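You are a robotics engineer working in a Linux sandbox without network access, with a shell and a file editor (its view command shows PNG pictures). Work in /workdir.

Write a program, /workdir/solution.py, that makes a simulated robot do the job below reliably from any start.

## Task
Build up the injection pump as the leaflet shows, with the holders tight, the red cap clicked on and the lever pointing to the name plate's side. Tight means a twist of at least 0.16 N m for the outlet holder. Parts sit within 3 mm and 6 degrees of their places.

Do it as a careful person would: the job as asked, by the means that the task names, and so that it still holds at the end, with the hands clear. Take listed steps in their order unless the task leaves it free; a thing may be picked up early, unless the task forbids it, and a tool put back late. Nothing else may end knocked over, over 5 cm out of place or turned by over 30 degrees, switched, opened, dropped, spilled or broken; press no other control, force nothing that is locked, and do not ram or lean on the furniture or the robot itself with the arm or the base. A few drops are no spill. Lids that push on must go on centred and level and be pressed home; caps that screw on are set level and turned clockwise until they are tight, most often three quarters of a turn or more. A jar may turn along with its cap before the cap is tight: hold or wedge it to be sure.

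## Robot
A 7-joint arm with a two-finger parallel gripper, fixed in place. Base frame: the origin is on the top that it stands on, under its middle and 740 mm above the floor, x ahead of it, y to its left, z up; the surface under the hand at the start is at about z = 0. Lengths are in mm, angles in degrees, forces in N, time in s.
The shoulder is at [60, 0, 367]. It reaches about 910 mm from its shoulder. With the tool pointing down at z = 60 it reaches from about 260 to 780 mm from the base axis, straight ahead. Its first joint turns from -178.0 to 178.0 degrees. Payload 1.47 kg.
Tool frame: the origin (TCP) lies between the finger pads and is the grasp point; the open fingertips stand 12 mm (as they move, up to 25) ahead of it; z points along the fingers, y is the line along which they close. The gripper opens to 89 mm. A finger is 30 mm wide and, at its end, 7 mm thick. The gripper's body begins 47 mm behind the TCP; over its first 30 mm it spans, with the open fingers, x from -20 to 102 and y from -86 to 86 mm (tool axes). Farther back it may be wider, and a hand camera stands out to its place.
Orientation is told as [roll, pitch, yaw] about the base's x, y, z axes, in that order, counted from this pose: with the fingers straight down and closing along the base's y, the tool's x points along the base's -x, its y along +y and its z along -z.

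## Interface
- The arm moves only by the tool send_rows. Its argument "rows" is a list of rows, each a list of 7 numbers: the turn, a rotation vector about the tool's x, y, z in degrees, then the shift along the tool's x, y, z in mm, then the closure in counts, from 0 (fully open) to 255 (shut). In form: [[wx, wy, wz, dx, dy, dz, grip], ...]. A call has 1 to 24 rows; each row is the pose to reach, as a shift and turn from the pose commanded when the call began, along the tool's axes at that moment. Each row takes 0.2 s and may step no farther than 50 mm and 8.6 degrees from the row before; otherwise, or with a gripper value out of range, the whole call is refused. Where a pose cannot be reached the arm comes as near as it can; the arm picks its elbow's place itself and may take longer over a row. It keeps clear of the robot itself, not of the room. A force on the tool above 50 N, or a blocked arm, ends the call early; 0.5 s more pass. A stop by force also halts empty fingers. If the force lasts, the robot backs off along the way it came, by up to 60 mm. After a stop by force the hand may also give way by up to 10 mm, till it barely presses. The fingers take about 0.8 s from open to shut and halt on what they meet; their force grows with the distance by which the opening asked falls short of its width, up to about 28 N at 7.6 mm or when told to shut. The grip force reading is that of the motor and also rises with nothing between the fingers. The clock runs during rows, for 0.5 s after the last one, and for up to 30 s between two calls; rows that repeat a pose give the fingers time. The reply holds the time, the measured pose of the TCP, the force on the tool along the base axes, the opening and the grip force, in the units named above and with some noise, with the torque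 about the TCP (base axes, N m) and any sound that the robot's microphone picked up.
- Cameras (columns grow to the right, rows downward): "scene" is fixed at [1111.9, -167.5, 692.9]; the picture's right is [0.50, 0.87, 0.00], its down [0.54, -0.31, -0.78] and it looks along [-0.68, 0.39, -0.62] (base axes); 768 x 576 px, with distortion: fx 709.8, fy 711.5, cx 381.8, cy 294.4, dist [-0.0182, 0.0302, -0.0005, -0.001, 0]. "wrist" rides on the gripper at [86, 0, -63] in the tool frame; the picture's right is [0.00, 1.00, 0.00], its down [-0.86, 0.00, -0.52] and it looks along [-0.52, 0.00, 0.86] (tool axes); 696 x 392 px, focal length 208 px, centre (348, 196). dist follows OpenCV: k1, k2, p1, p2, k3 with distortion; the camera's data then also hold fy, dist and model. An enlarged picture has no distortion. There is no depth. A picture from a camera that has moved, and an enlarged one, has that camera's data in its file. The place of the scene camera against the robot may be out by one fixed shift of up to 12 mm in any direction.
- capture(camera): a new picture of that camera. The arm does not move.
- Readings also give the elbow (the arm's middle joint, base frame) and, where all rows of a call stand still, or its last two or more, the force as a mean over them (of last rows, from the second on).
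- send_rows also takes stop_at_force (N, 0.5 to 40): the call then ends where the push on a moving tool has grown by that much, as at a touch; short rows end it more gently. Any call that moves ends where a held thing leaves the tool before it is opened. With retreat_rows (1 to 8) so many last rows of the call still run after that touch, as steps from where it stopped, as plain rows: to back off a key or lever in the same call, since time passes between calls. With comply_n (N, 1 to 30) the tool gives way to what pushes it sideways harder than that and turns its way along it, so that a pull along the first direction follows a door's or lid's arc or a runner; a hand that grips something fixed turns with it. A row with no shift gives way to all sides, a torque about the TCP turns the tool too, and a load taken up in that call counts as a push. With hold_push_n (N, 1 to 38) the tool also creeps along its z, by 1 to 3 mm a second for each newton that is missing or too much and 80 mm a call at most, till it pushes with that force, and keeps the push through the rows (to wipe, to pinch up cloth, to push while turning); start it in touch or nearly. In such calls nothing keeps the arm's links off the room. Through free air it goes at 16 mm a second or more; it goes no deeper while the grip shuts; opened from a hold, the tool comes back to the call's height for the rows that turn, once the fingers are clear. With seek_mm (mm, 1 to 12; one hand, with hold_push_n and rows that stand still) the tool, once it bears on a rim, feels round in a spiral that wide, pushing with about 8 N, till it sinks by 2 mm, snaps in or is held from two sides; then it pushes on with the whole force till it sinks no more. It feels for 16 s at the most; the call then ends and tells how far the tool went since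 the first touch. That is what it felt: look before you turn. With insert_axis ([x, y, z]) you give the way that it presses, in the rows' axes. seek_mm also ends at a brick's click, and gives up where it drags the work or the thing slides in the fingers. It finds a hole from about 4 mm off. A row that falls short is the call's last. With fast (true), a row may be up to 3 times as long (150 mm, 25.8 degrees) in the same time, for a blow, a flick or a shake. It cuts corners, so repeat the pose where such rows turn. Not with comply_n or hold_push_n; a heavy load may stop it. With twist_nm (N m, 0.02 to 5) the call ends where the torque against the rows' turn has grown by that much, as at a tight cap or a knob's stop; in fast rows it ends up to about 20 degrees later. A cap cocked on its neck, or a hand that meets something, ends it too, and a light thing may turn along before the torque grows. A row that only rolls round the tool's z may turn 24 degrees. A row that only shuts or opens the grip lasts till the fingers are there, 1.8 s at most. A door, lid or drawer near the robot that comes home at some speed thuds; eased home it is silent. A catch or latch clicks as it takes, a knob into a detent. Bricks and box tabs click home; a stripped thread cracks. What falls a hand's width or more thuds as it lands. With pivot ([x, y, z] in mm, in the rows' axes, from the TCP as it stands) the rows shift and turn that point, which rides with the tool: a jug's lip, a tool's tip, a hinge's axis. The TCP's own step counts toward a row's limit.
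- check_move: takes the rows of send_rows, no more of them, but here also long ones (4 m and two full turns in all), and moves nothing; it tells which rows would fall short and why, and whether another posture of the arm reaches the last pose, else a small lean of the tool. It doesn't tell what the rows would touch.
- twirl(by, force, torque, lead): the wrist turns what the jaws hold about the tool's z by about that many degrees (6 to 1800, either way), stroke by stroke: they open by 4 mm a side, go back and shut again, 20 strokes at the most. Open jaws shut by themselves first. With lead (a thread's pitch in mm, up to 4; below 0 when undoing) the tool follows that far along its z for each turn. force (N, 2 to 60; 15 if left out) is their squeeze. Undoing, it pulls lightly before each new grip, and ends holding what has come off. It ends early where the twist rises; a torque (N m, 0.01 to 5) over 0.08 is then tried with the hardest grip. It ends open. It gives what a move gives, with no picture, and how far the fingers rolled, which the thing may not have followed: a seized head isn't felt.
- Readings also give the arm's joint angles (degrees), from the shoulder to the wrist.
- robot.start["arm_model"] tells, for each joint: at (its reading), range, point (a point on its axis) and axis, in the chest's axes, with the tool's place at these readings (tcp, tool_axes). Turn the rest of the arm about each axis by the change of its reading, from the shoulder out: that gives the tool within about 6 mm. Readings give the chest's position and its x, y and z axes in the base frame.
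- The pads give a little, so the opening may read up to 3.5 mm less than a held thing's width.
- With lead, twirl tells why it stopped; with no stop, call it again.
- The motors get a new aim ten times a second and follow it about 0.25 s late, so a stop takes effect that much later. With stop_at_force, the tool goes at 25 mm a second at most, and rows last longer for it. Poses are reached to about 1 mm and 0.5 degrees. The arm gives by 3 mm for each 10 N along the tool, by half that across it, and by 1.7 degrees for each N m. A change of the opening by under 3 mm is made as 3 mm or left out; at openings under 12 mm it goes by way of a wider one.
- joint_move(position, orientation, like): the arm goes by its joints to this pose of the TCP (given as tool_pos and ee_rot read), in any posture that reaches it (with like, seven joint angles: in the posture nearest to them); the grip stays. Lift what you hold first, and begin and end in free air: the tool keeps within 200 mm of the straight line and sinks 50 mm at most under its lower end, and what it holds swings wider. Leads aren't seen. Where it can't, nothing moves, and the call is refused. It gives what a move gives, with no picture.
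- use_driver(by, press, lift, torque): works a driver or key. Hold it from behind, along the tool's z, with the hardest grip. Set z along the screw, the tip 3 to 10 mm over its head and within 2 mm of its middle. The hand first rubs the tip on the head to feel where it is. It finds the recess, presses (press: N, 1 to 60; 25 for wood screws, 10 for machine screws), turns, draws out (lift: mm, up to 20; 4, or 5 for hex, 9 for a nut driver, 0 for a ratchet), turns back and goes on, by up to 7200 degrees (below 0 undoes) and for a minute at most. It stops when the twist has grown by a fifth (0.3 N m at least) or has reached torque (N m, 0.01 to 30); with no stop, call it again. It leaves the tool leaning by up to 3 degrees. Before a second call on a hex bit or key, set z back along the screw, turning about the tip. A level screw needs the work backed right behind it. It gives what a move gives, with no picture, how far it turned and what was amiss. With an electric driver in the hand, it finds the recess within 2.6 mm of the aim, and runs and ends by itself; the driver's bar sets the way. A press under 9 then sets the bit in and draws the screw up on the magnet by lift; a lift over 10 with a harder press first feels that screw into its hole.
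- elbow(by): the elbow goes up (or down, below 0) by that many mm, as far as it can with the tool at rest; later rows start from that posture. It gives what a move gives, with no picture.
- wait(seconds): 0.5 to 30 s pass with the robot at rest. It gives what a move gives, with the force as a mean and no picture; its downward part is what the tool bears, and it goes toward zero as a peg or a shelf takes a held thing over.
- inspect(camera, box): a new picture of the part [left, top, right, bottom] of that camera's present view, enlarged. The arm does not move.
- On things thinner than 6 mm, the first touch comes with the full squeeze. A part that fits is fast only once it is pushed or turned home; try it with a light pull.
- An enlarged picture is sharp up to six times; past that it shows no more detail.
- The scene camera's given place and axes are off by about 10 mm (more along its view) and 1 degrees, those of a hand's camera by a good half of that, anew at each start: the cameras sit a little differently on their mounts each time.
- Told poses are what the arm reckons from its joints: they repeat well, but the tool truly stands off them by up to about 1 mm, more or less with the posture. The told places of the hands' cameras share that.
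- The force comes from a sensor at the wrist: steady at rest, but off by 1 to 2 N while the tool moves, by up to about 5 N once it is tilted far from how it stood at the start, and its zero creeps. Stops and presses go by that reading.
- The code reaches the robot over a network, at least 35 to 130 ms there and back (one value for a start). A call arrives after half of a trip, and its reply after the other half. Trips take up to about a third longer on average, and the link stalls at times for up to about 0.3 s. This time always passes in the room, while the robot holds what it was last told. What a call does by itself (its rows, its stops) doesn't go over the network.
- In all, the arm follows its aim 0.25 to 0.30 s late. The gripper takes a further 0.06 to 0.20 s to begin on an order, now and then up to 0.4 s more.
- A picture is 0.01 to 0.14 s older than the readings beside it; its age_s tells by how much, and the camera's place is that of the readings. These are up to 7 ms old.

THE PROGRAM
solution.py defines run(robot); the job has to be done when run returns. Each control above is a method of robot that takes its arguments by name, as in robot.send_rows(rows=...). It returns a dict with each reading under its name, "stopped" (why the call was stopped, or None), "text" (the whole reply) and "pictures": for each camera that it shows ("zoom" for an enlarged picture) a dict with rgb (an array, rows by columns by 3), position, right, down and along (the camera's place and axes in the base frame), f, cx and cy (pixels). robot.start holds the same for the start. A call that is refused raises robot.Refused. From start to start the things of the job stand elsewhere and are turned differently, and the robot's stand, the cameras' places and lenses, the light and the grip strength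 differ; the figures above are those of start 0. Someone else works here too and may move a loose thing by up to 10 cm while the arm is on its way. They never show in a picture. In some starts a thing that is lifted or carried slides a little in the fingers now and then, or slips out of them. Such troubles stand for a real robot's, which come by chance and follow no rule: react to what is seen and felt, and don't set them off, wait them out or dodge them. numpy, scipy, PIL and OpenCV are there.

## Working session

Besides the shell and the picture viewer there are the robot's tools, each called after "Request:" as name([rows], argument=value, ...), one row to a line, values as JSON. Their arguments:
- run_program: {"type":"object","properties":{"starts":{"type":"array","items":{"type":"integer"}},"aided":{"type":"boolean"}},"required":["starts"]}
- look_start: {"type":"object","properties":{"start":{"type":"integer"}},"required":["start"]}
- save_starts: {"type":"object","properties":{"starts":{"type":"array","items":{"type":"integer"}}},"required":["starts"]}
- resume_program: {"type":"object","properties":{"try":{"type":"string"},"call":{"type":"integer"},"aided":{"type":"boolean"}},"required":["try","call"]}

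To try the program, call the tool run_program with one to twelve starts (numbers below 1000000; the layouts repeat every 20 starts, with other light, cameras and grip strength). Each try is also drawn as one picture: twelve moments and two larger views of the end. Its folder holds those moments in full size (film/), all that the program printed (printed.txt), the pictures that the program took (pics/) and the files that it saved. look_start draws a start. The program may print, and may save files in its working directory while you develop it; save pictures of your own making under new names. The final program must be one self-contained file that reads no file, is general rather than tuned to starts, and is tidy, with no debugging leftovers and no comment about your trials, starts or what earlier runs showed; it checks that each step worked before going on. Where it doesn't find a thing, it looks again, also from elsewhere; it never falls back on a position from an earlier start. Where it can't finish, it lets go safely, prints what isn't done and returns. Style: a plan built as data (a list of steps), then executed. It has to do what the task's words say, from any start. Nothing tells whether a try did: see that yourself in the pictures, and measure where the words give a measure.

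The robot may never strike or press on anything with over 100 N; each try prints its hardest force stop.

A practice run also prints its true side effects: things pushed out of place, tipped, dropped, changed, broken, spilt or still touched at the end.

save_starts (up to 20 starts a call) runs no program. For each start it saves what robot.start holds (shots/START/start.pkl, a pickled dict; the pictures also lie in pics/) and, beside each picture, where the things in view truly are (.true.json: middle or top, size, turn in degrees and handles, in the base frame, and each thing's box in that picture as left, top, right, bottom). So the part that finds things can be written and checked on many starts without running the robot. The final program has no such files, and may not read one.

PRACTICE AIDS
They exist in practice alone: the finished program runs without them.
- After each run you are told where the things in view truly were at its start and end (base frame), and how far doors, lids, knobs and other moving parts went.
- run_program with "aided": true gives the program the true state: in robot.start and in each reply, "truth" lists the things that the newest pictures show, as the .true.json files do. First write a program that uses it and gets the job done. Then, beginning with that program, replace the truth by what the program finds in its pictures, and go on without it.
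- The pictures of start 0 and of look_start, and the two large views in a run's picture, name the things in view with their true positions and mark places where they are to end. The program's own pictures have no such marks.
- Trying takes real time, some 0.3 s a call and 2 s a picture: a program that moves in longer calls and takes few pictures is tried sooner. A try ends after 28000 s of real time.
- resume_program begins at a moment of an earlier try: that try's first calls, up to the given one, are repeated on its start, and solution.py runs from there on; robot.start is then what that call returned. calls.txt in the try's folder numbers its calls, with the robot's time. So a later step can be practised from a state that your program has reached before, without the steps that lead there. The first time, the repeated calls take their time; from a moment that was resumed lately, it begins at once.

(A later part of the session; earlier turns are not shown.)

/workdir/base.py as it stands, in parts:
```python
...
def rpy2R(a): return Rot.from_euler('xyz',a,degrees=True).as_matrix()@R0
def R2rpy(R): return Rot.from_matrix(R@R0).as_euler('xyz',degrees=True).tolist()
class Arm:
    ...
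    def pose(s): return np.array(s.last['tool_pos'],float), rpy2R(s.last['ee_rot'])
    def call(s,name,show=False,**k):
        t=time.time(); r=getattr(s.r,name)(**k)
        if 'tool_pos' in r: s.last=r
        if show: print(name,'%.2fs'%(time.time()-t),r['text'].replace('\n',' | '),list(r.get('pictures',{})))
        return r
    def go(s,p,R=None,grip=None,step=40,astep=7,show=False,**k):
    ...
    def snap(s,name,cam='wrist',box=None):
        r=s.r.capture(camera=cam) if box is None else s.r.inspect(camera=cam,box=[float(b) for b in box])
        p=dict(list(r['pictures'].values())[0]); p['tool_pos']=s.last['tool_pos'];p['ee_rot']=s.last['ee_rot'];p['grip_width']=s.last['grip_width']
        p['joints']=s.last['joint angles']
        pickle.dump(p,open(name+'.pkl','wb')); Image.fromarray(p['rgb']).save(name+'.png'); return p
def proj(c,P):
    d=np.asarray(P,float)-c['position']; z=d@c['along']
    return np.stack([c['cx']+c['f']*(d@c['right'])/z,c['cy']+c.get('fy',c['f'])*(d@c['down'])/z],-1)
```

View /workdir/my/a.png

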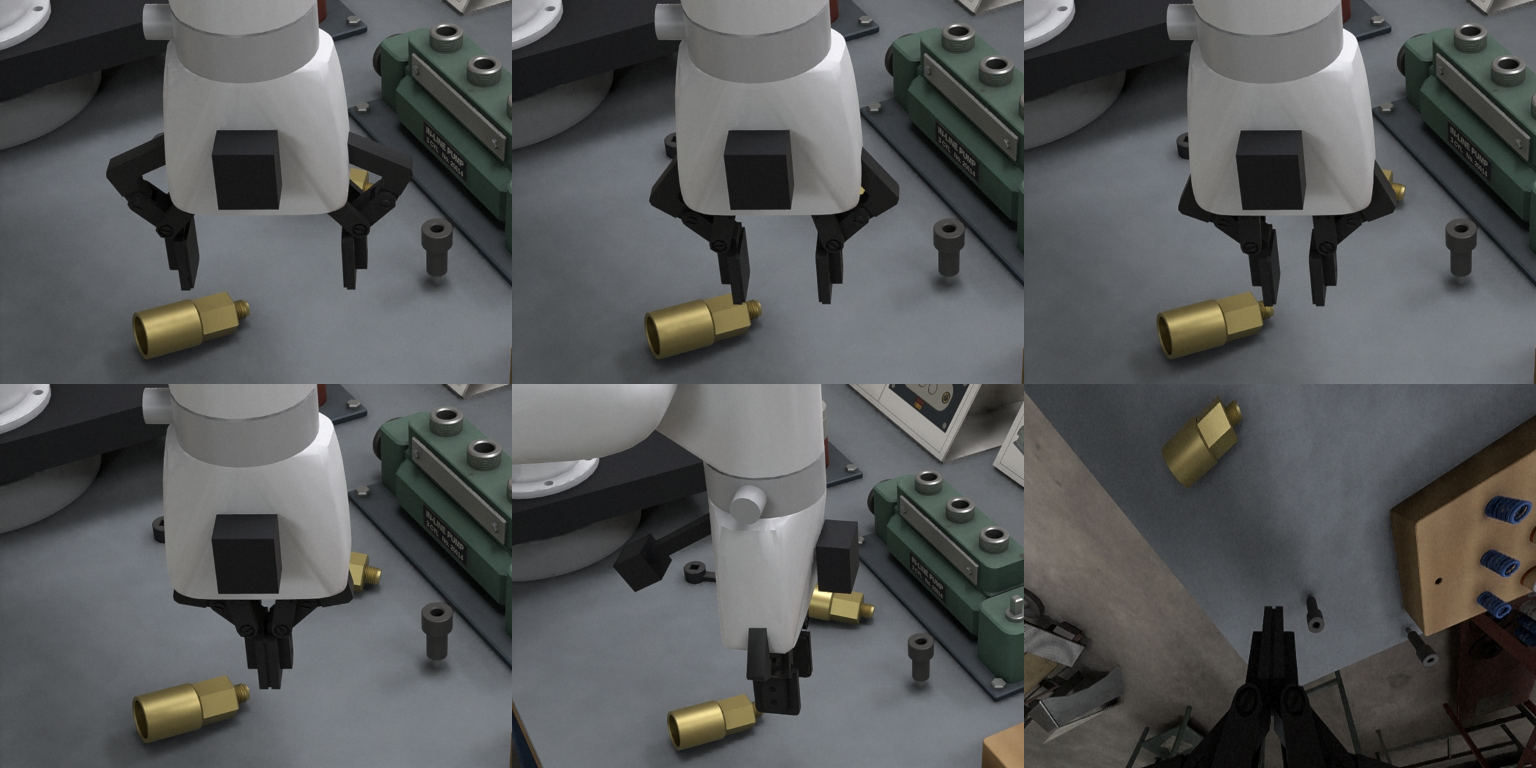

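```bash
cd /workdir; cat >> base.py <<'E'
def wcam(a):
    p,R=a.pose()
    return dict(position=p+R@[86,0,-63],right=R@[0,1,0],down=R@[-.8555,0,-.5178],along=R@[-.5178,0,.8555],f=208,cx=348,cy=196)
def look(a,name,P,half,cam=None):
    c=wcam(a) if cam is None else cam
    u=proj(c,P); z=(np.array(P)-c['position'])@c['along']; h=half*c['f']/z
    W,H=(696,392) if cam is None else (768,576)
    b=[max(0,u[0]-h*W/H),max(0,u[1]-h),min(W,u[0]+h*W/H),min(H,u[1]+h)]
    return a.snap(name,'wrist' if cam is None else 'scene',b)
def aim(a,P,d,yaw,pitch,roll=0,dirn=[-.25,0,.968]):
    R=Rot.from_euler('z',yaw,degrees=True).as_matrix()@rpy2R([roll,pitch,0])
    p=np.array(P)-R@(np.array([86,0,-63])+d*np.array(dirn))
    r=a.call('joint_move',position=p.tolist(),orientation=R2rpy(R)); a.call('wait',seconds=0.5); print(np.round(p),r['stopped'],a.last['joint angles'])
E
cat base.py > solution.py; cat >> solution.py <<'E'
def run(robot):
    a=Arm(robot)
    for i,(yaw,pitch) in enumerate([(0,0),(90,0),(180,0),(-90,-20),(90,-30),(45,-30)]):
        aim(a,[390,300,80],300,yaw,pitch)
        a.snap('v%d'%i)
        look(a,'v%d_all'%i,[380,300,60],150 if i%3 else 170)
        look(a,'v%d_a'%i,[280,300,90],60)
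        look(a,'v%d_b'%i,[370,300,90],60)
        look(a,'v%d_c'%i,[480,300,80],60)
E
```

```text
(no output)
```

Request:
run_program(starts=[0])

```text
start 0: the program ran to its end; ended at 30 s after 42 calls; force stops 0; side effects: none; picture: runs/005_start0/film.png
truly, at the start (base frame, mm): pumping element middle [610.0, 71.0, 26.0], turned 35.0 degrees; delivery valve middle [590.0, 325.0, 53.0], turned 0.0 degrees; delivery spring middle [590.0, 275.0, 57.0], turned 0.0 degrees; pumping element middle [754.0, 206.0, 26.0], turned 20.0 degrees; delivery valve middle [640.0, 325.0, 53.0], turned 0.0 degrees; delivery spring middle [640.0, 275.0, 57.0], turned 0.0 degrees; pumping element middle [441.0, 223.0, 26.0], turned -107.0 degrees; delivery valve middle [690.0, 325.0, 53.0], turned 0.0 degrees; delivery spring middle [690.0, 275.0, 57.0], turned 0.0 degrees; dipstick middle [751.0, 393.0, 8.0], turned -147.0 degrees; speed lever middle [194.0, 123.0, 8.0], turned 140.0 degrees; outlet holder middle [407.0, 44.0, 17.0], turned 89.0 degrees; outlet holder middle [311.0, 201.0, 17.0], turned 50.0 degrees; outlet holder middle [518.0, 408.0, 17.0], turned 94.0 degrees; breather cap middle [443.0, 427.0, 10.0], turned -33.0 degrees; pump parts block middle [640.0, 300.0, 27.0], turned 0.0 degrees
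truly, at the end (base frame, mm): pumping element middle [610.0, 71.0, 26.0], turned 35.0 degrees; delivery valve middle [590.0, 325.0, 53.0], turned 0.0 degrees; delivery spring middle [590.0, 275.0, 57.0], turned 0.0 degrees; pumping element middle [754.0, 206.0, 26.0], turned 20.0 degrees; delivery valve middle [640.0, 325.0, 53.0], turned 0.0 degrees; delivery spring middle [640.0, 275.0, 57.0], turned 0.0 degrees; pumping element middle [441.0, 223.0, 26.0], turned -107.0 degrees; delivery valve middle [690.0, 325.0, 53.0], turned 0.0 degrees; delivery spring middle [690.0, 275.0, 57.0], turned 0.0 degrees; dipstick middle [751.0, 393.0, 8.0], turned -147.0 degrees; speed lever middle [194.0, 123.0, 8.0], turned 140.0 degrees; outlet holder middle [407.0, 44.0, 17.0], turned 89.0 degrees; outlet holder middle [311.0, 201.0, 17.0], turned 50.0 degrees; outlet holder middle [518.0, 408.0, 17.0], turned 94.0 degrees; breather cap middle [443.0, 427.0, 10.0], turned -33.0 degrees; pump nut middle [55.0, 300.0, 90.0], turned 0.0 degrees
[401. 300. 307.] None [29.4, -1.8, 11.8, 122.3, 0.4, 59.4, -138.9]
[390. 311. 307.] None [25.0, -1.9, 18.2, 122.4, 0.6, 59.4, 132.9]
[379. 300. 307.] None [57.3, -5.0, -13.6, 125.7, -1.4, 59.0, 44.4]
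[390. 367. 297.] None [30.0, 20.7, 27.9, 96.3, -20.2, 83.2, -26.6]
[390. 196. 282.] None [-5.9, -20.2, 22.4, 147.7, 47.8, 52.9, 75.3]
[316. 226. 282.] None [30.0, -43.1, 16.2, 171.1, 28.7, 23.2, 156.2]
```

```bash
cd /workdir; cat > mont.py <<'E'
import sys,cv2,numpy as np
# mont.py out cols scale files...
out,cols,sc=sys.argv[1],int(sys.argv[2]),float(sys.argv[3])
I=[cv2.imread(f) for f in sys.argv[4:]]
h,w=I[0].shape[:2]; h,w=int(h*sc),int(w*sc)
J=[]
for im,f in zip(I,sys.argv[4:]):
    k=min(w/im.shape[1],h/im.shape[0]); im=cv2.resize(im,None,fx=k,fy=k,interpolation=cv2.INTER_AREA); c=np.zeros((h,w,3),np.uint8); c[:im.shape[0],:im.shape[1]]=im[:h,:w]
    cv2.putText(c,f.split('/')[-1][:-4],(4,14),0,0.45,(0,255,255),1); J.append(c)
while len(J)%cols: J.append(np.zeros((h,w,3),np.uint8))
cv2.imwrite(out,np.vstack([np.hstack(J[i:i+cols]) for i in range(0,len(J),cols)]))
E
d=runs/005_start0; python3 mont.py my/a.png 2 1 $d/v1_all.png $d/v1_a.png $d/v1_b.png $d/v1_c.png $d/v4_all.png $d/v3_all.png
```

```text
(no output)
```

View /workdir/my/a.png

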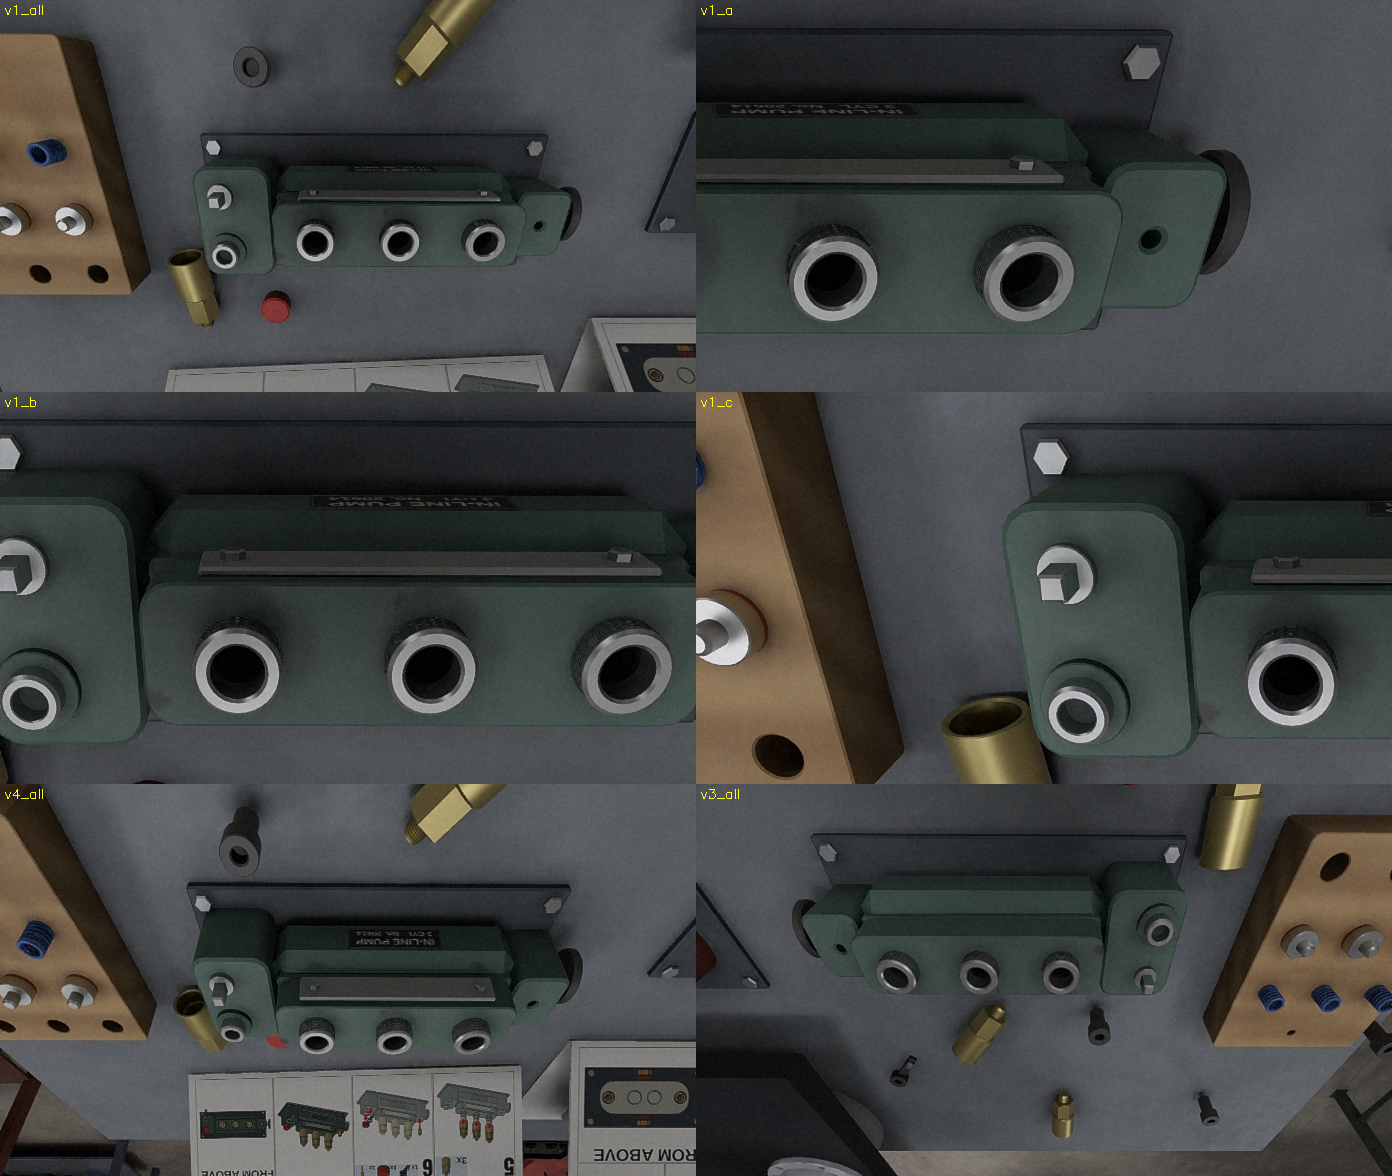

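```bash
cd /workdir; cat > t1.py <<'E'
from base import *
np.set_printoptions(precision=3,suppress=True,linewidth=150)
def L(n,d='runs/005_start0/'): return pickle.load(open(d+n+'.pkl','rb'))
def tri(obs):
    A=np.zeros((3,3));b=np.zeros(3)
    for c,u in obs:
        d=c['along']+c['right']*(u[0]-c['cx'])/c['f']+c['down']*(u[1]-c['cy'])/c['f']; d/=np.linalg.norm(d)
        M=np.eye(3)-np.outer(d,d);A+=M;b+=M@c['position']
    return np.linalg.solve(A,b)
if __name__=='__main__':
  V=[L('v1_all'),L('v4_all'),L('v3_all')]
  U={'p3':[(315,242),(316,258),(364,190)],'p2':[(400,242),(394,258),(283,190)],'p1':[(485,242),(471,258),(200,190)],'neck':[(226,256),(232,250),(464,146)],'shaft':[(216,202),(216,217),(453,204)],'hole':[(539,226),(532,219),(145,163)]}
  for k,u in U.items(): print(k,tri(zip(V,u)))
  for s in range(0,20,3):
    d=pickle.load(open(f'shots/{s}/start.pkl','rb')); c=d['pictures']['wrist']; R=rpy2R(d['ee_rot'])
    print(s,R.T@(c['position']-d['tool_pos']),R.T@c['right'],R.T@c['along'])
  for i in range(6):
    c=L('v%d'%i);R=rpy2R(c['ee_rot']);print(R.T@(c['position']-c['tool_pos']),R.T@c['right'],R.T@c['along'],L('v%d_a'%i)['position']-c['position'],L('v%d_a'%i)['f'])
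E
python3 t1.py
```

```text
p3 [401.689 326.464  96.086]
p2 [340.869 327.373  95.833]
p1 [279.783 328.159  95.703]
neck [475.441 346.318  70.61 ]
shaft [475.39  301.381  77.521]
hole [222.639 328.334  54.949]
0 [ 85.5    -0.349 -63.2  ] [-0.001  1.    -0.002] [-0.518  0.001  0.856]
3 [ 85.2  -0.1 -63.2] [0.001 1.    0.001] [-0.518 -0.001  0.856]
6 [ 86.9   0.6 -63.2] [ 0.001  1.    -0.   ] [-0.516  0.001  0.856]
9 [ 86.199  -0.65  -63.2  ] [ 0.002  1.    -0.001] [-0.517  0.002  0.856]
12 [ 85.4   0.3 -63.3] [0.001 1.    0.   ] [-0.518  0.     0.856]
15 [ 85.9    -0.71  -63.099] [0.002 1.    0.   ] [-0.517  0.001  0.856]
18 [ 86.8   0.4 -63.1] [-0.002  1.    -0.001] [-0.517 -0.     0.856]
[ 85.3    -0.249 -63.2  ] [-0.001  1.    -0.002] [-0.518  0.001  0.855] [ 0.  -0.1  0. ] 724.4
[ 86.2    -0.811 -63.399] [-0.002  1.     0.   ] [-0.518 -0.001  0.856] [0. 0. 0.] 909.7
[ 87.11    0.5   -63.148] [-0.002  1.     0.002] [-0.517 -0.003  0.856] [0. 0. 0.] 1095.7
[ 86.04    0.6   -63.158] [-0.002  1.     0.   ] [-0.516 -0.001  0.857] [0.1 0.  0. ] 916.6
[ 86.356  -0.425 -63.268] [-0.001  1.     0.002] [-0.519 -0.002  0.855] [0. 0. 0.] 923.1
[ 85.67   -1.069 -63.022] [-0.002  1.    -0.001] [-0.519 -0.     0.855] [-0.1  0.   0. ] 701.5
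```

```bash
cd /workdir; cat base.py > solution.py; cat >> solution.py <<'E'
def run(robot):
    a=Arm(robot)
    def tour(name,P,d,half,views):
        for i,(yaw,pitch) in enumerate(views):
            try: aim(a,P,d,yaw,pitch)
            except robot.Refused as e: print(name,i,'refused'); continue
            look(a,'%s%d'%(name,i),P,half)
    a.go(a.pose()[0],grip=200)
    V=[(90,0),(90,-25),(0,-20),(-90,-20),(180,0)]
    tour('port',[401,326,92],170,20,V)
    tour('gov',[475,324,70],190,38,V)
    tour('hole',[223,328,58],210,22,[(90,0),(90,-20),(45,0),(-90,-15)])
    tour('ele',[610,71,28],190,34,[(0,0),(0,-25),(0,-45),(-90,-35),(90,-35)])
    tour('hol',[407,44,17],180,45,[(0,0),(0,-25),(90,-35),(-90,-35),(180,0)])
    tour('lev',[194,123,8],200,30,[(180,0),(180,-15),(120,0),(-120,0)])
    tour('val',[590,325,55],170,20,[(90,0),(90,-35),(0,-30),(45,-45)])
    tour('spr',[590,275,55],170,20,[(90,0),(90,-35),(0,-30),(45,-45)])
    tour('dip',[751,393,8],190,36,[(0,-10),(30,-20),(60,-20)])
    tour('cap',[443,427,10],230,22,[(90,0),(0,-20),(180,-20)])
E
```

```text
(no output)
```

Request:
run_program(starts=[0])

```text
start 0: the program ran to its end; ended at 177 s after 125 calls; force stops 0; side effects: none; picture: runs/006_start0/film.png
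truly, at the start (base frame, mm): pumping element middle [610.0, 71.0, 26.0], turned 35.0 degrees; delivery valve middle [590.0, 325.0, 53.0], turned 0.0 degrees; delivery spring middle [590.0, 275.0, 57.0], turned 0.0 degrees; pumping element middle [754.0, 206.0, 26.0], turned 20.0 degrees; delivery valve middle [640.0, 325.0, 53.0], turned 0.0 degrees; delivery spring middle [640.0, 275.0, 57.0], turned 0.0 degrees; pumping element middle [441.0, 223.0, 26.0], turned -107.0 degrees; delivery valve middle [690.0, 325.0, 53.0], turned 0.0 degrees; delivery spring middle [690.0, 275.0, 57.0], turned 0.0 degrees; dipstick middle [751.0, 393.0, 8.0], turned -147.0 degrees; speed lever middle [194.0, 123.0, 8.0], turned 140.0 degrees; outlet holder middle [407.0, 44.0, 17.0], turned 89.0 degrees; outlet holder middle [311.0, 201.0, 17.0], turned 50.0 degrees; outlet holder middle [518.0, 408.0, 17.0], turned 94.0 degrees; breather cap middle [443.0, 427.0, 10.0], turned -33.0 degrees; pump parts block middle [640.0, 300.0, 27.0], turned 0.0 degrees
truly, at the end (base frame, mm): pumping element middle [610.0, 71.0, 26.0], turned 35.0 degrees; delivery valve middle [590.0, 325.0, 53.0], turned 0.0 degrees; delivery spring middle [590.0, 275.0, 57.0], turned 0.0 degrees; pumping element middle [754.0, 206.0, 26.0], turned 20.0 degrees; delivery valve middle [640.0, 325.0, 53.0], turned 0.0 degrees; delivery spring middle [640.0, 275.0, 57.0], turned 0.0 degrees; pumping element middle [441.0, 223.0, 26.0], turned -107.0 degrees; delivery valve middle [690.0, 325.0, 53.0], turned 0.0 degrees; delivery spring middle [690.0, 275.0, 57.0], turned 0.0 degrees; dipstick middle [751.0, 393.0, 8.0], turned -147.0 degrees; speed lever middle [194.0, 123.0, 8.0], turned 140.0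 degrees; outlet holder middle [407.0, 44.0, 17.0], turned 89.0 degrees; outlet holder middle [311.0, 201.0, 17.0], turned 50.0 degrees; outlet holder middle [518.0, 408.0, 17.0], turned 94.0 degrees; breather cap middle [443.0, 427.0, 10.0], turned -33.0 degrees; leaflet middle [357.0, 597.0, 133.0], turned 3.0 degrees
22.7, 133.2, 4.1, 40.3, 44.6]
[475. 362. 191.] None [85.7, 36.5, -51.7, 106.0, 35.0, 54.9, 108.3]
[475. 308. 196.] None [59.1, 16.2, -28.9, 125.8, 52.0, 37.8, 80.2]
[470. 324. 197.] None [6.2, 16.5, 35.2, 127.1, -45.8, 31.3, -103.0]
[475. 329. 197.] None [61.2, 31.8, -20.5, 97.2, -4.3, 66.4, -45.6]
[436. 324. 191.] None [85.6, 22.8, -47.2, 120.2, 23.3, 46.3, 24.2]
[223. 362. 198.] None [-20.6, -22.2, 86.6, 140.9, 32.0, 45.1, 131.9]
[223. 312. 201.] None [6.0, -30.5, 58.4, 160.0, 67.3, 37.2, 98.7]
[247. 352. 198.] None [12.8, 44.4, 71.4, 112.5, 130.8, -61.4, 61.5]
[223. 332. 202.] None [57.5, 2.5, 9.5, 134.7, -7.5, 57.0, -18.2]
[648.  71. 149.] None [-45.9, 80.7, 85.7, 91.8, -80.8, 85.4, -134.9]
[594.  71. 154.] None [-66.7, 72.0, 82.1, 126.8, -103.9, 61.4, -113.0]
[552.  71. 141.] None [-71.8, 58.7, 73.7, 142.7, -138.4, 49.2, -79.7]
[610. 109. 149.] None [-21.8, 69.0, 71.7, 87.9, -85.1, 104.1, -30.2]
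[610.  33. 149.] None [-41.4, 41.0, 38.5, 106.1, 14.6, 46.7, 70.0]
[448.  44. 128.] None [-78.7, 79.4, 88.5, 138.2, -83.8, 81.0, -121.1]
[397.  44. 135.] None [-101.2, 70.7, 86.9, 165.2, -113.5, 61.2, -106.2]
[407.  14. 132.] None [-96.7, 43.4, 73.7, 148.9, -17.0, 33.6, 82.8]
[407.  74. 132.] None [-24.1, 23.4, 53.1, 136.5, -54.9, 65.7, -19.9]
[366.  44. 128.] None [-0.1, -4.0, 8.7, 161.8, 1.4, 22.2, 7.2]
[158. 123. 139.] None [-2.8, -10.3, 46.0, 162.5, -162.4, -25.8, -153.3]
[193. 123. 143.] None [18.0, 9.3, 12.2, 147.6, -171.1, -36.6, -157.6]
[176. 154. 139.] None [-38.7, -16.0, 79.4, 157.6, -146.9, -29.5, -109.3]
[176.  92. 139.] None [-0.9, -10.2, 33.1, 163.9, -167.0, -25.3, 140.0]
[590. 368. 157.] None [14.3, 48.9, 29.1, 79.6, -25.7, 57.9, 138.7]
[590. 302. 163.] None [-19.9, 45.3, 47.3, 107.9, 4.5, 27.8, 100.7]
[577. 325. 165.] None [9.1, 32.6, 27.3, 111.3, -71.3, 30.1, -89.2]
[561. 296. 158.] None [-34.4, 53.1, 58.1, 118.1, -131.6, 13.7, -100.3]
[590. 318. 157.] None [4.5, 45.6, 34.7, 88.1, -29.4, 55.7, 137.8]
[590. 252. 163.] None [-30.0, 45.9, 52.0, 111.2, 0.0, 29.9, 99.7]
[577. 275. 165.] None [4.0, 28.1, 25.9, 117.8, -73.5, 24.8, -90.0]
[561. 246. 158.] None [-43.8, 53.8, 59.8, 121.5, -130.4, 11.2, -107.3]
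dip 0 refused
[747. 390. 135.] None [6.3, 91.3, 87.1, 42.7, -95.8, 68.2, -159.5]
[748. 389. 135.] None [17.8, 80.0, 33.7, 30.7, -24.6, 56.8, 150.6]
[443. 456. 170.] None [61.3, 35.0, -13.5, 96.2, 10.2, 50.0, 133.7]
[415. 427. 170.] None [27.2, 26.2, 28.6, 116.6, -49.7, 37.9, -88.3]
[471. 427. 170.] None [55.7, 48.4, -22.2, 74.0, 29.2, 78.8, 27.4]
```

```bash
cd /workdir; d=runs/006_start0; python3 mont.py my/a.png 2 1 $d/port0.png $d/port1.png $d/gov0.png $d/gov1.png $d/hole0.png $d/val2.png;  python3 mont.py my/b.png 2 1 $d/ele0.png $d/ele2.png $d/hol0.png $d/hol2.png $d/lev0.png $d/dip1.png
```

```text
(no output)
```

View /workdir/my/a.png

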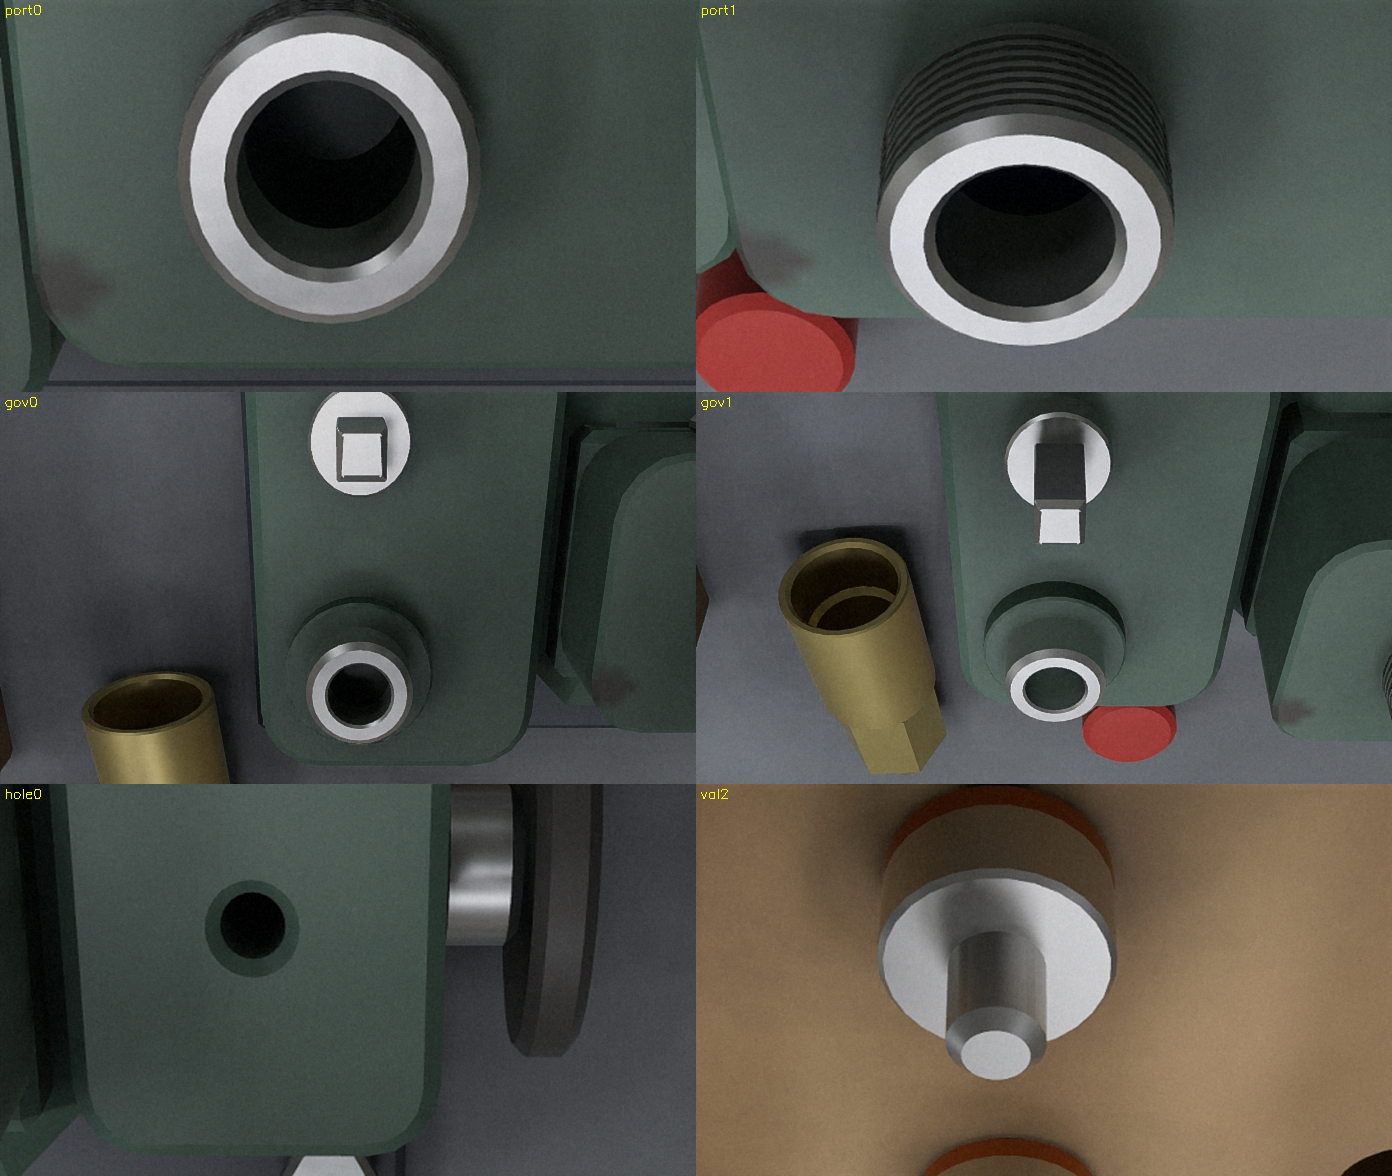

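View /workdir/my/b.png

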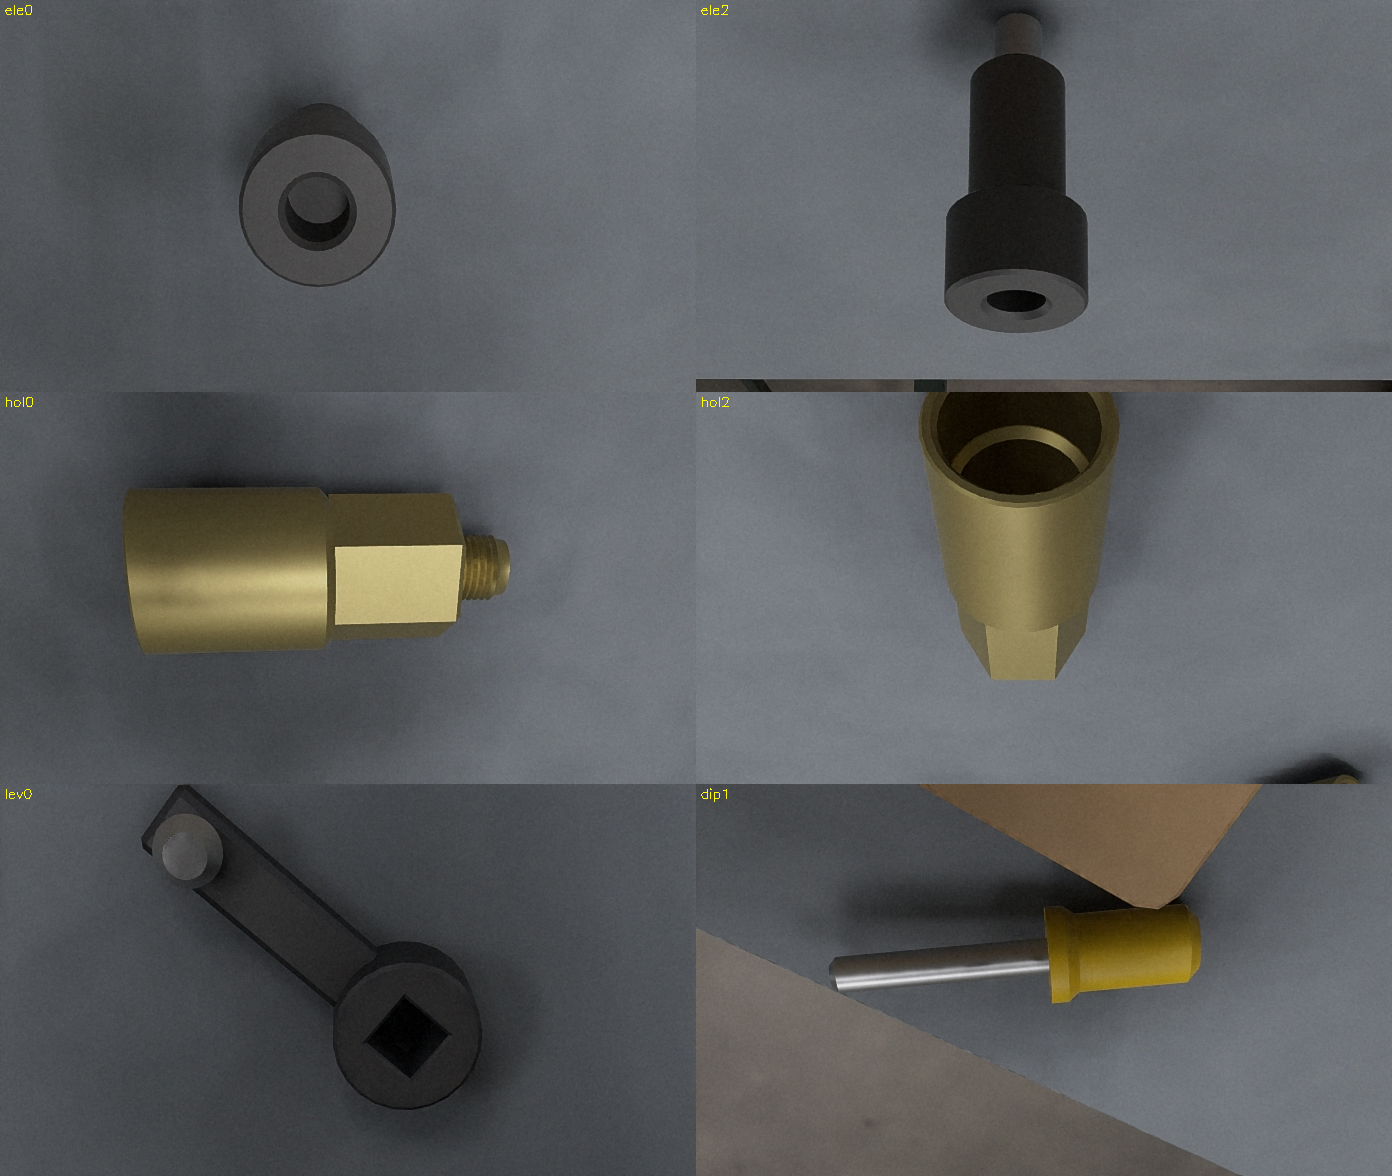

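```bash
cd /workdir; cat > meas.py <<'E'
from base import *
import cv2
from scipy.optimize import least_squares
np.set_printoptions(precision=3,suppress=True,linewidth=170)
def L(n,d='runs/006_start0/'):
    c=pickle.load(open(d+n+'.pkl','rb')); c['name']=n
    c['img']=cv2.GaussianBlur(c['rgb'].astype(np.float32),(0,0),0.8); return c
MOUNT=np.array([[0,1,0],[-.8556,0,-.5176],[-.5176,0,.8556]]).T
def cam(c,corr,src='cam'):
    if src=='cam': R=np.array([c['right'],c['down'],c['along']]).T; p=c['position']
    else: Rt=rpy2R(c['ee_rot']); R=Rt@MOUNT; p=c['tool_pos']+Rt@[86,0,-63]
    return R@Rot.from_rotvec(corr[3:6],degrees=True).as_matrix(), p+R@corr[:3], c['f']*(1+(corr[6] if len(corr)>6 else 0)/100)
def pr(c,K,P):
    q=(P-K[1])@K[0]; return q[...,:2]/q[...,2:]*K[2]+[c['cx']+OFF,c['cy']+OFF]
OFF=-0.5
def circ(ctr,r,n=48):
    a=np.linspace(0,2*np.pi,n,endpoint=False)+0.03; e=np.c_[np.cos(a),np.sin(a),0*a]
    return ctr+r*e, np.c_[-np.sin(a),np.cos(a),0*a], e
def edges(c,uv,n,reach,pol=0):
    s=np.arange(-int(reach)-1,int(reach)+2); t=np.c_[-n[:,1],n[:,0]]
    prof=0
    for k in (-1.5,0,1.5):
        m=(uv[:,None]+s[None,:,None]*n[:,None]+k*t[:,None]).astype(np.float32)
        prof=prof+cv2.remap(c['img'],m[...,0],m[...,1],cv2.INTER_LINEAR,borderMode=cv2.BORDER_REPLICATE)/3
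    g=(prof[:,2:]-prof[:,:-2])/2
    g=np.linalg.norm(g,axis=2) if not pol else np.maximum(pol*g.mean(2),0)
    pk=(g[:,1:-1]>=g[:,2:])&(g[:,1:-1]>=g[:,:-2])
    sc=np.where(pk,g[:,1:-1]*np.exp(-0.5*(s[2:-2]/(0.7*reach))**2),0); i=sc.argmax(1)+1; j=np.arange(len(i))
    a,b,d=g[j,i-1],g[j,i],g[j,i+1]; off=s[1:-1][i]+np.clip(0.5*(a-d)/np.minimum(a-2*b+d,-1e-6),-1,1)
    H,W=c['img'].shape[:2]; ok=(sc.max(1)>1.5)&(uv[:,0]>3)&(uv[:,0]<W-4)&(uv[:,1]>3)&(uv[:,1]<H-4)
    return off,ok
def fit(x,model,reaches,prior=None):
    """model(x) -> list of (view,K,P,T,pol)"""
    for reach in reaches:
        C=[]
        for c,K,P,T,pol in model(x):
            uv=pr(c,K,P); t=pr(c,K,P+0.05*T)-uv; t/=np.linalg.norm(t,axis=1,keepdims=True)+1e-12; n=np.c_[t[:,1],-t[:,0]]
            ppm=K[2]/np.mean((P-K[1])@K[0][:,2])
            off,ok=edges(c,uv,n,max(2.5,reach*ppm),pol); C.append((n,(n*uv).sum(1)+off,ok,ppm))
        def res(x,split=False):
            r=[((n*pr(c,K,P)).sum(1)-d)[ok]/ppm for (c,K,P,T,_),(n,d,ok,ppm) in zip(model(x),C)]
            return r if split else np.concatenate(r+([prior(x)] if prior else []))
        x=least_squares(res,x,loss='cauchy',f_scale=max(reach/3,0.1),max_nfev=15).x
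    return x,res(x,True)
def draw(c,K,Ps,col=(0,255,0),im=None):
    im=c['rgb'][:,:,::-1].copy() if im is None else im
    for u in pr(c,K,Ps): 
        if abs(u).max()<5000: cv2.circle(im,(int(round(u[0])),int(round(u[1]))),1,col,-1)
    return im
E
cat > t2.py <<'E'
from meas import *
import sys
A=[L('port%d'%i) for i in range(5)]; G=[L('gov%d'%i) for i in range(5)]
W=[L('v%d_all'%i,'runs/005_start0/') for i in range(6)]; 
def tri(obs):
    M0=np.zeros((3,3));b=np.zeros(3)
    for c,u in obs:
        d=c['along']+c['right']*(u[0]-c['cx'])/c['f']+c['down']*(u[1]-c['cy'])/c['f']; d/=np.linalg.norm(d)
        M=np.eye(3)-np.outer(d,d);M0+=M;b+=M@c['position']
    return np.linalg.solve(M0,b)
for src in ('cam','tool'):
    def model(x,views=None):
        out=[];yaw=np.radians(x[10]);R=Rot.from_euler('z',yaw).as_matrix()
        for c in views or V:
            K=cam(c,x[:7],src)
            for k in ([1] if c['name'][0]=='p' else [] if c['name'][0]=='g' else [-1,0,1]):
                for r,pol in ((x[12],1),(x[13],-1)):
                    P,T,_=circ(x[7:10]+R@[x[11]*k,0,0],r); out.append((c,K,P,T,-pol))
            if c['name'][0]!='p':
                for r,pol in ((x[17],1),(x[18],-1)):
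                    P,T,_=circ(x[7:10]+R@x[14:17],r); out.append((c,K,P,T,-pol))
        return out
    x=np.array([0,0,0,0,0,0,0,340.9,327.4,95,-0.8,60,9.4,12.3,134,20,-25,6,8.5])
    x0=x.copy()
    V=W+A+G
    # coarse: shift camera by matching blobs
    pri=lambda x:np.r_[x[:3]/20,x[3:6]/3,x[6]*100,(x[11:14]-x0[11:14])*30,(x[17:]-x0[17:])*30]
    V=W[1:2]+W[3:5]; x,_=fit(x,model,[4,3,2],pri)
    V=W; x,_=fit(x,model,[6,4,3,2,1],pri)
    V=W+A+G; x,_=fit(x,model,[3,2,1],pri)
    x,r=fit(x,model,[1,.5,.4],lambda x:x[6:7]*100)
    print(src,x,'mad',np.median(abs(np.concatenate(r))))
    print(np.array([np.median(abs(q)) for q in r]))
    if src=='cam': np.save('my/corr0.npy',x[:6])
    x,r=fit(x,model,[.5,.4]); print(src,x,'mad',np.median(abs(np.concatenate(r))))
E
time python3 t2.py
```

```text
cam [  3.189   1.418   9.353  -0.066   0.423  -0.092  -0.    341.57  325.037 106.411  -0.015  57.89    8.791  12.397 127.781  20.067 -25.263   5.997   8.957] mad 0.12636996067045067
[0.21  0.074 0.112 0.05  0.056 0.043 0.13  0.1   0.194 0.051 0.066 0.064 0.048 0.066 0.051 0.053 0.076 0.269 0.075 0.144 0.14  0.072 0.203 0.063 0.174 0.289 0.264 0.244
 0.228 0.435 0.227 0.242 0.294 0.192 0.415 0.239 0.347 0.174 0.266 0.272 0.116 0.051 0.173 0.103 0.298 0.169 0.387 0.392 0.192 0.113 0.16  0.117 0.194 0.149 0.074 0.167
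 0.179 0.097 0.102 0.153 0.167 0.15  0.091 0.135 0.062 0.072 0.134 0.117]
cam [  3.209   1.36    9.739  -0.061   0.411  -0.065  -0.063 341.621 325.035 106.405  -0.044  57.841   8.797  12.382 127.715  20.069 -25.361   5.965   8.968] mad 0.1222075385725802
tool [  3.269   0.784   8.275  -0.181   0.322   0.099   0.    340.384 325.116 105.825  -0.15   58.13    8.718  12.425 128.231  20.112 -25.096   6.023   8.987] mad 0.11462337532208841
[0.33  0.115 0.19  0.088 0.087 0.071 0.141 0.113 0.089 0.048 0.102 0.054 0.081 0.049 0.044 0.068 0.194 0.08  0.165 0.082 0.108 0.11  0.177 0.082 0.146 0.288 0.264 0.113
 0.29  0.084 0.097 0.124 0.262 0.125 0.156 0.082 0.127 0.11  0.37  0.164 0.256 0.084 0.081 0.116 0.167 0.101 0.42  0.316 0.113 0.157 0.102 0.072 0.094 0.075 0.131 0.061
 0.19  0.06  0.138 0.082 0.104 0.168 0.158 0.117 0.131 0.134 0.092 0.11 ]
tool [  3.272   0.791   8.196  -0.171   0.317   0.113   0.087 340.409 325.121 105.822  -0.163  58.107   8.721  12.419 128.192  20.096 -25.141   6.006   8.999] mad 0.11160625772666517
real	0m12.934s
user	0m24.654s
sys	0m0.160s
```

```bash
cd /workdir; cat > t3.py <<'E'
from meas import *
import glob
for f in sorted(glob.glob('runs/006_start0/*.pkl'))[::2]:
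    c=L(f.split('/')[-1][:-4]); a=cam(c,np.zeros(6),'cam'); b=cam(c,np.zeros(6),'tool')
    print(c['name'],c['tool_pos'],c['ee_rot'],np.round(a[1]-b[1],1),np.round(Rot.from_matrix(a[0]@b[0].T).as_rotvec(degrees=True),2))
E
python3 t3.py; head -30 runs/006_start0/calls.txt | tr '\n' ';'
```

```text
cap0 [442.9, 455.7, 169.7] [0.0, -0.1, 89.9] [ 0.5 -0.5  0.2] [ 0.05  0.02 -0.12]
cap2 [470.5, 426.9, 169.8] [0.0, -20.0, -179.8] [ 0.9 -0.2  0.2] [ 0.1  -0.03 -0.08]
dip2 [748.3, 388.5, 135.0] [0.0, -19.8, 60.0] [ 0.6 -0.3 -0.1] [ 0.11 -0.02 -0.06]
ele1 [593.8, 70.6, 153.7] [0.0, -25.1, -0.1] [0.5 0.  0.3] [ 0.04  0.03 -0.14]
ele3 [609.7, 108.9, 148.9] [0.1, -35.0, -90.1] [0.7 0.  0. ] [ 0.09 -0.06 -0.04]
gov0 [474.7, 362.6, 191.2] [0.1, -0.1, 89.9] [ 0.4 -0.4  0.2] [ 0.08 -0.04 -0.09]
gov2 [469.5, 323.7, 197.1] [-0.1, -20.1, 0.2] [ 0.4 -0.1  0.2] [ 0.11  0.06 -0.12]
gov4 [436.3, 324.2, 190.9] [0.0, -0.1, 180.0] [ 1.1 -0.2  0.3] [ 0.12 -0.05 -0.12]
hol1 [397.1, 44.1, 135.3] [-0.1, -25.1, 0.0] [ 0.9 -0.2  0. ] [ 0.11  0.01 -0.1 ]
hol3 [406.8, 74.6, 131.8] [-0.1, -35.0, -90.0] [1.1 0.3 0.1] [ 0.12  0.   -0.11]
hole0 [222.8, 361.5, 198.2] [-0.1, 0.0, 90.1] [ 0.4 -0.2  0. ] [ 0.08 -0.07 -0.13]
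hole2 [246.7, 351.7, 198.1] [-0.1, -0.1, 45.1] [ 0.6 -0.4  0.4] [ 0.03  0.03 -0.12]
lev0 [157.9, 123.1, 138.6] [-0.1, -0.2, -179.9] [0.9 0.1 0.1] [ 0.07 -0.08 -0.05]
lev2 [175.9, 154.3, 138.7] [0.0, 0.0, 120.1] [ 0.7 -0.2  0.3] [ 0.04 -0.06 -0.11]
port0 [400.6, 369.4, 193.1] [0.1, 0.2, 89.9] [ 0.6 -0.3  0.1] [ 0.07 -0.02 -0.07]
port2 [407.2, 326.7, 202.7] [0.1, -19.9, -0.1] [ 0.4 -0.2  0. ] [ 0.08  0.02 -0.11]
port4 [358.2, 326.0, 194.0] [0.0, 0.0, 180.0] [ 0.8 -0.2  0. ] [ 0.03 -0.1  -0.11]
spr1 [589.9, 252.3, 162.9] [0.3, -35.0, 89.9] [ 0.8 -0.4  0.1] [ 0.01 -0.05 -0.09]
spr3 [561.2, 245.7, 157.9] [0.0, -44.9, 44.9] [ 0.5 -0.3  0.2] [ 0.01 -0.   -0.06]
val1 [590.4, 302.4, 163.0] [-0.2, -34.9, 90.2] [ 0.8 -0.4  0.1] [ 0.02 -0.01 -0.04]
val3 [560.5, 295.9, 157.5] [-0.2, -45.2, 45.1] [ 0.4 -0.3 -0.1] [ 0.01  0.02 -0.11]
1 1.4 s send_rows;2 7.2 s joint_move;3 8.3 s wait;4 8.3 s inspect;5 9.9 s joint_move;6 11.0 s wait;7 11.0 s inspect;8 15.7 s joint_move;9 16.7 s wait;10 16.8 s inspect;11 19.0 s joint_move;12 20.1 s wait;13 20.1 s inspect;14 22.7 s joint_move;15 23.8 s wait;16 23.8 s inspect;17 26.0 s joint_move;18 27.1 s wait;19 27.1 s inspect;20 28.6 s joint_move;21 29.7 s wait;22 29.8 s inspect;23 34.3 s joint_move;24 35.3 s wait;25 35.4 s inspect;26 37.5 s joint_move;27 38.5 s wait;28 38.6 s inspect;29 40.9 s joint_move;30 42.0 s wait;
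```

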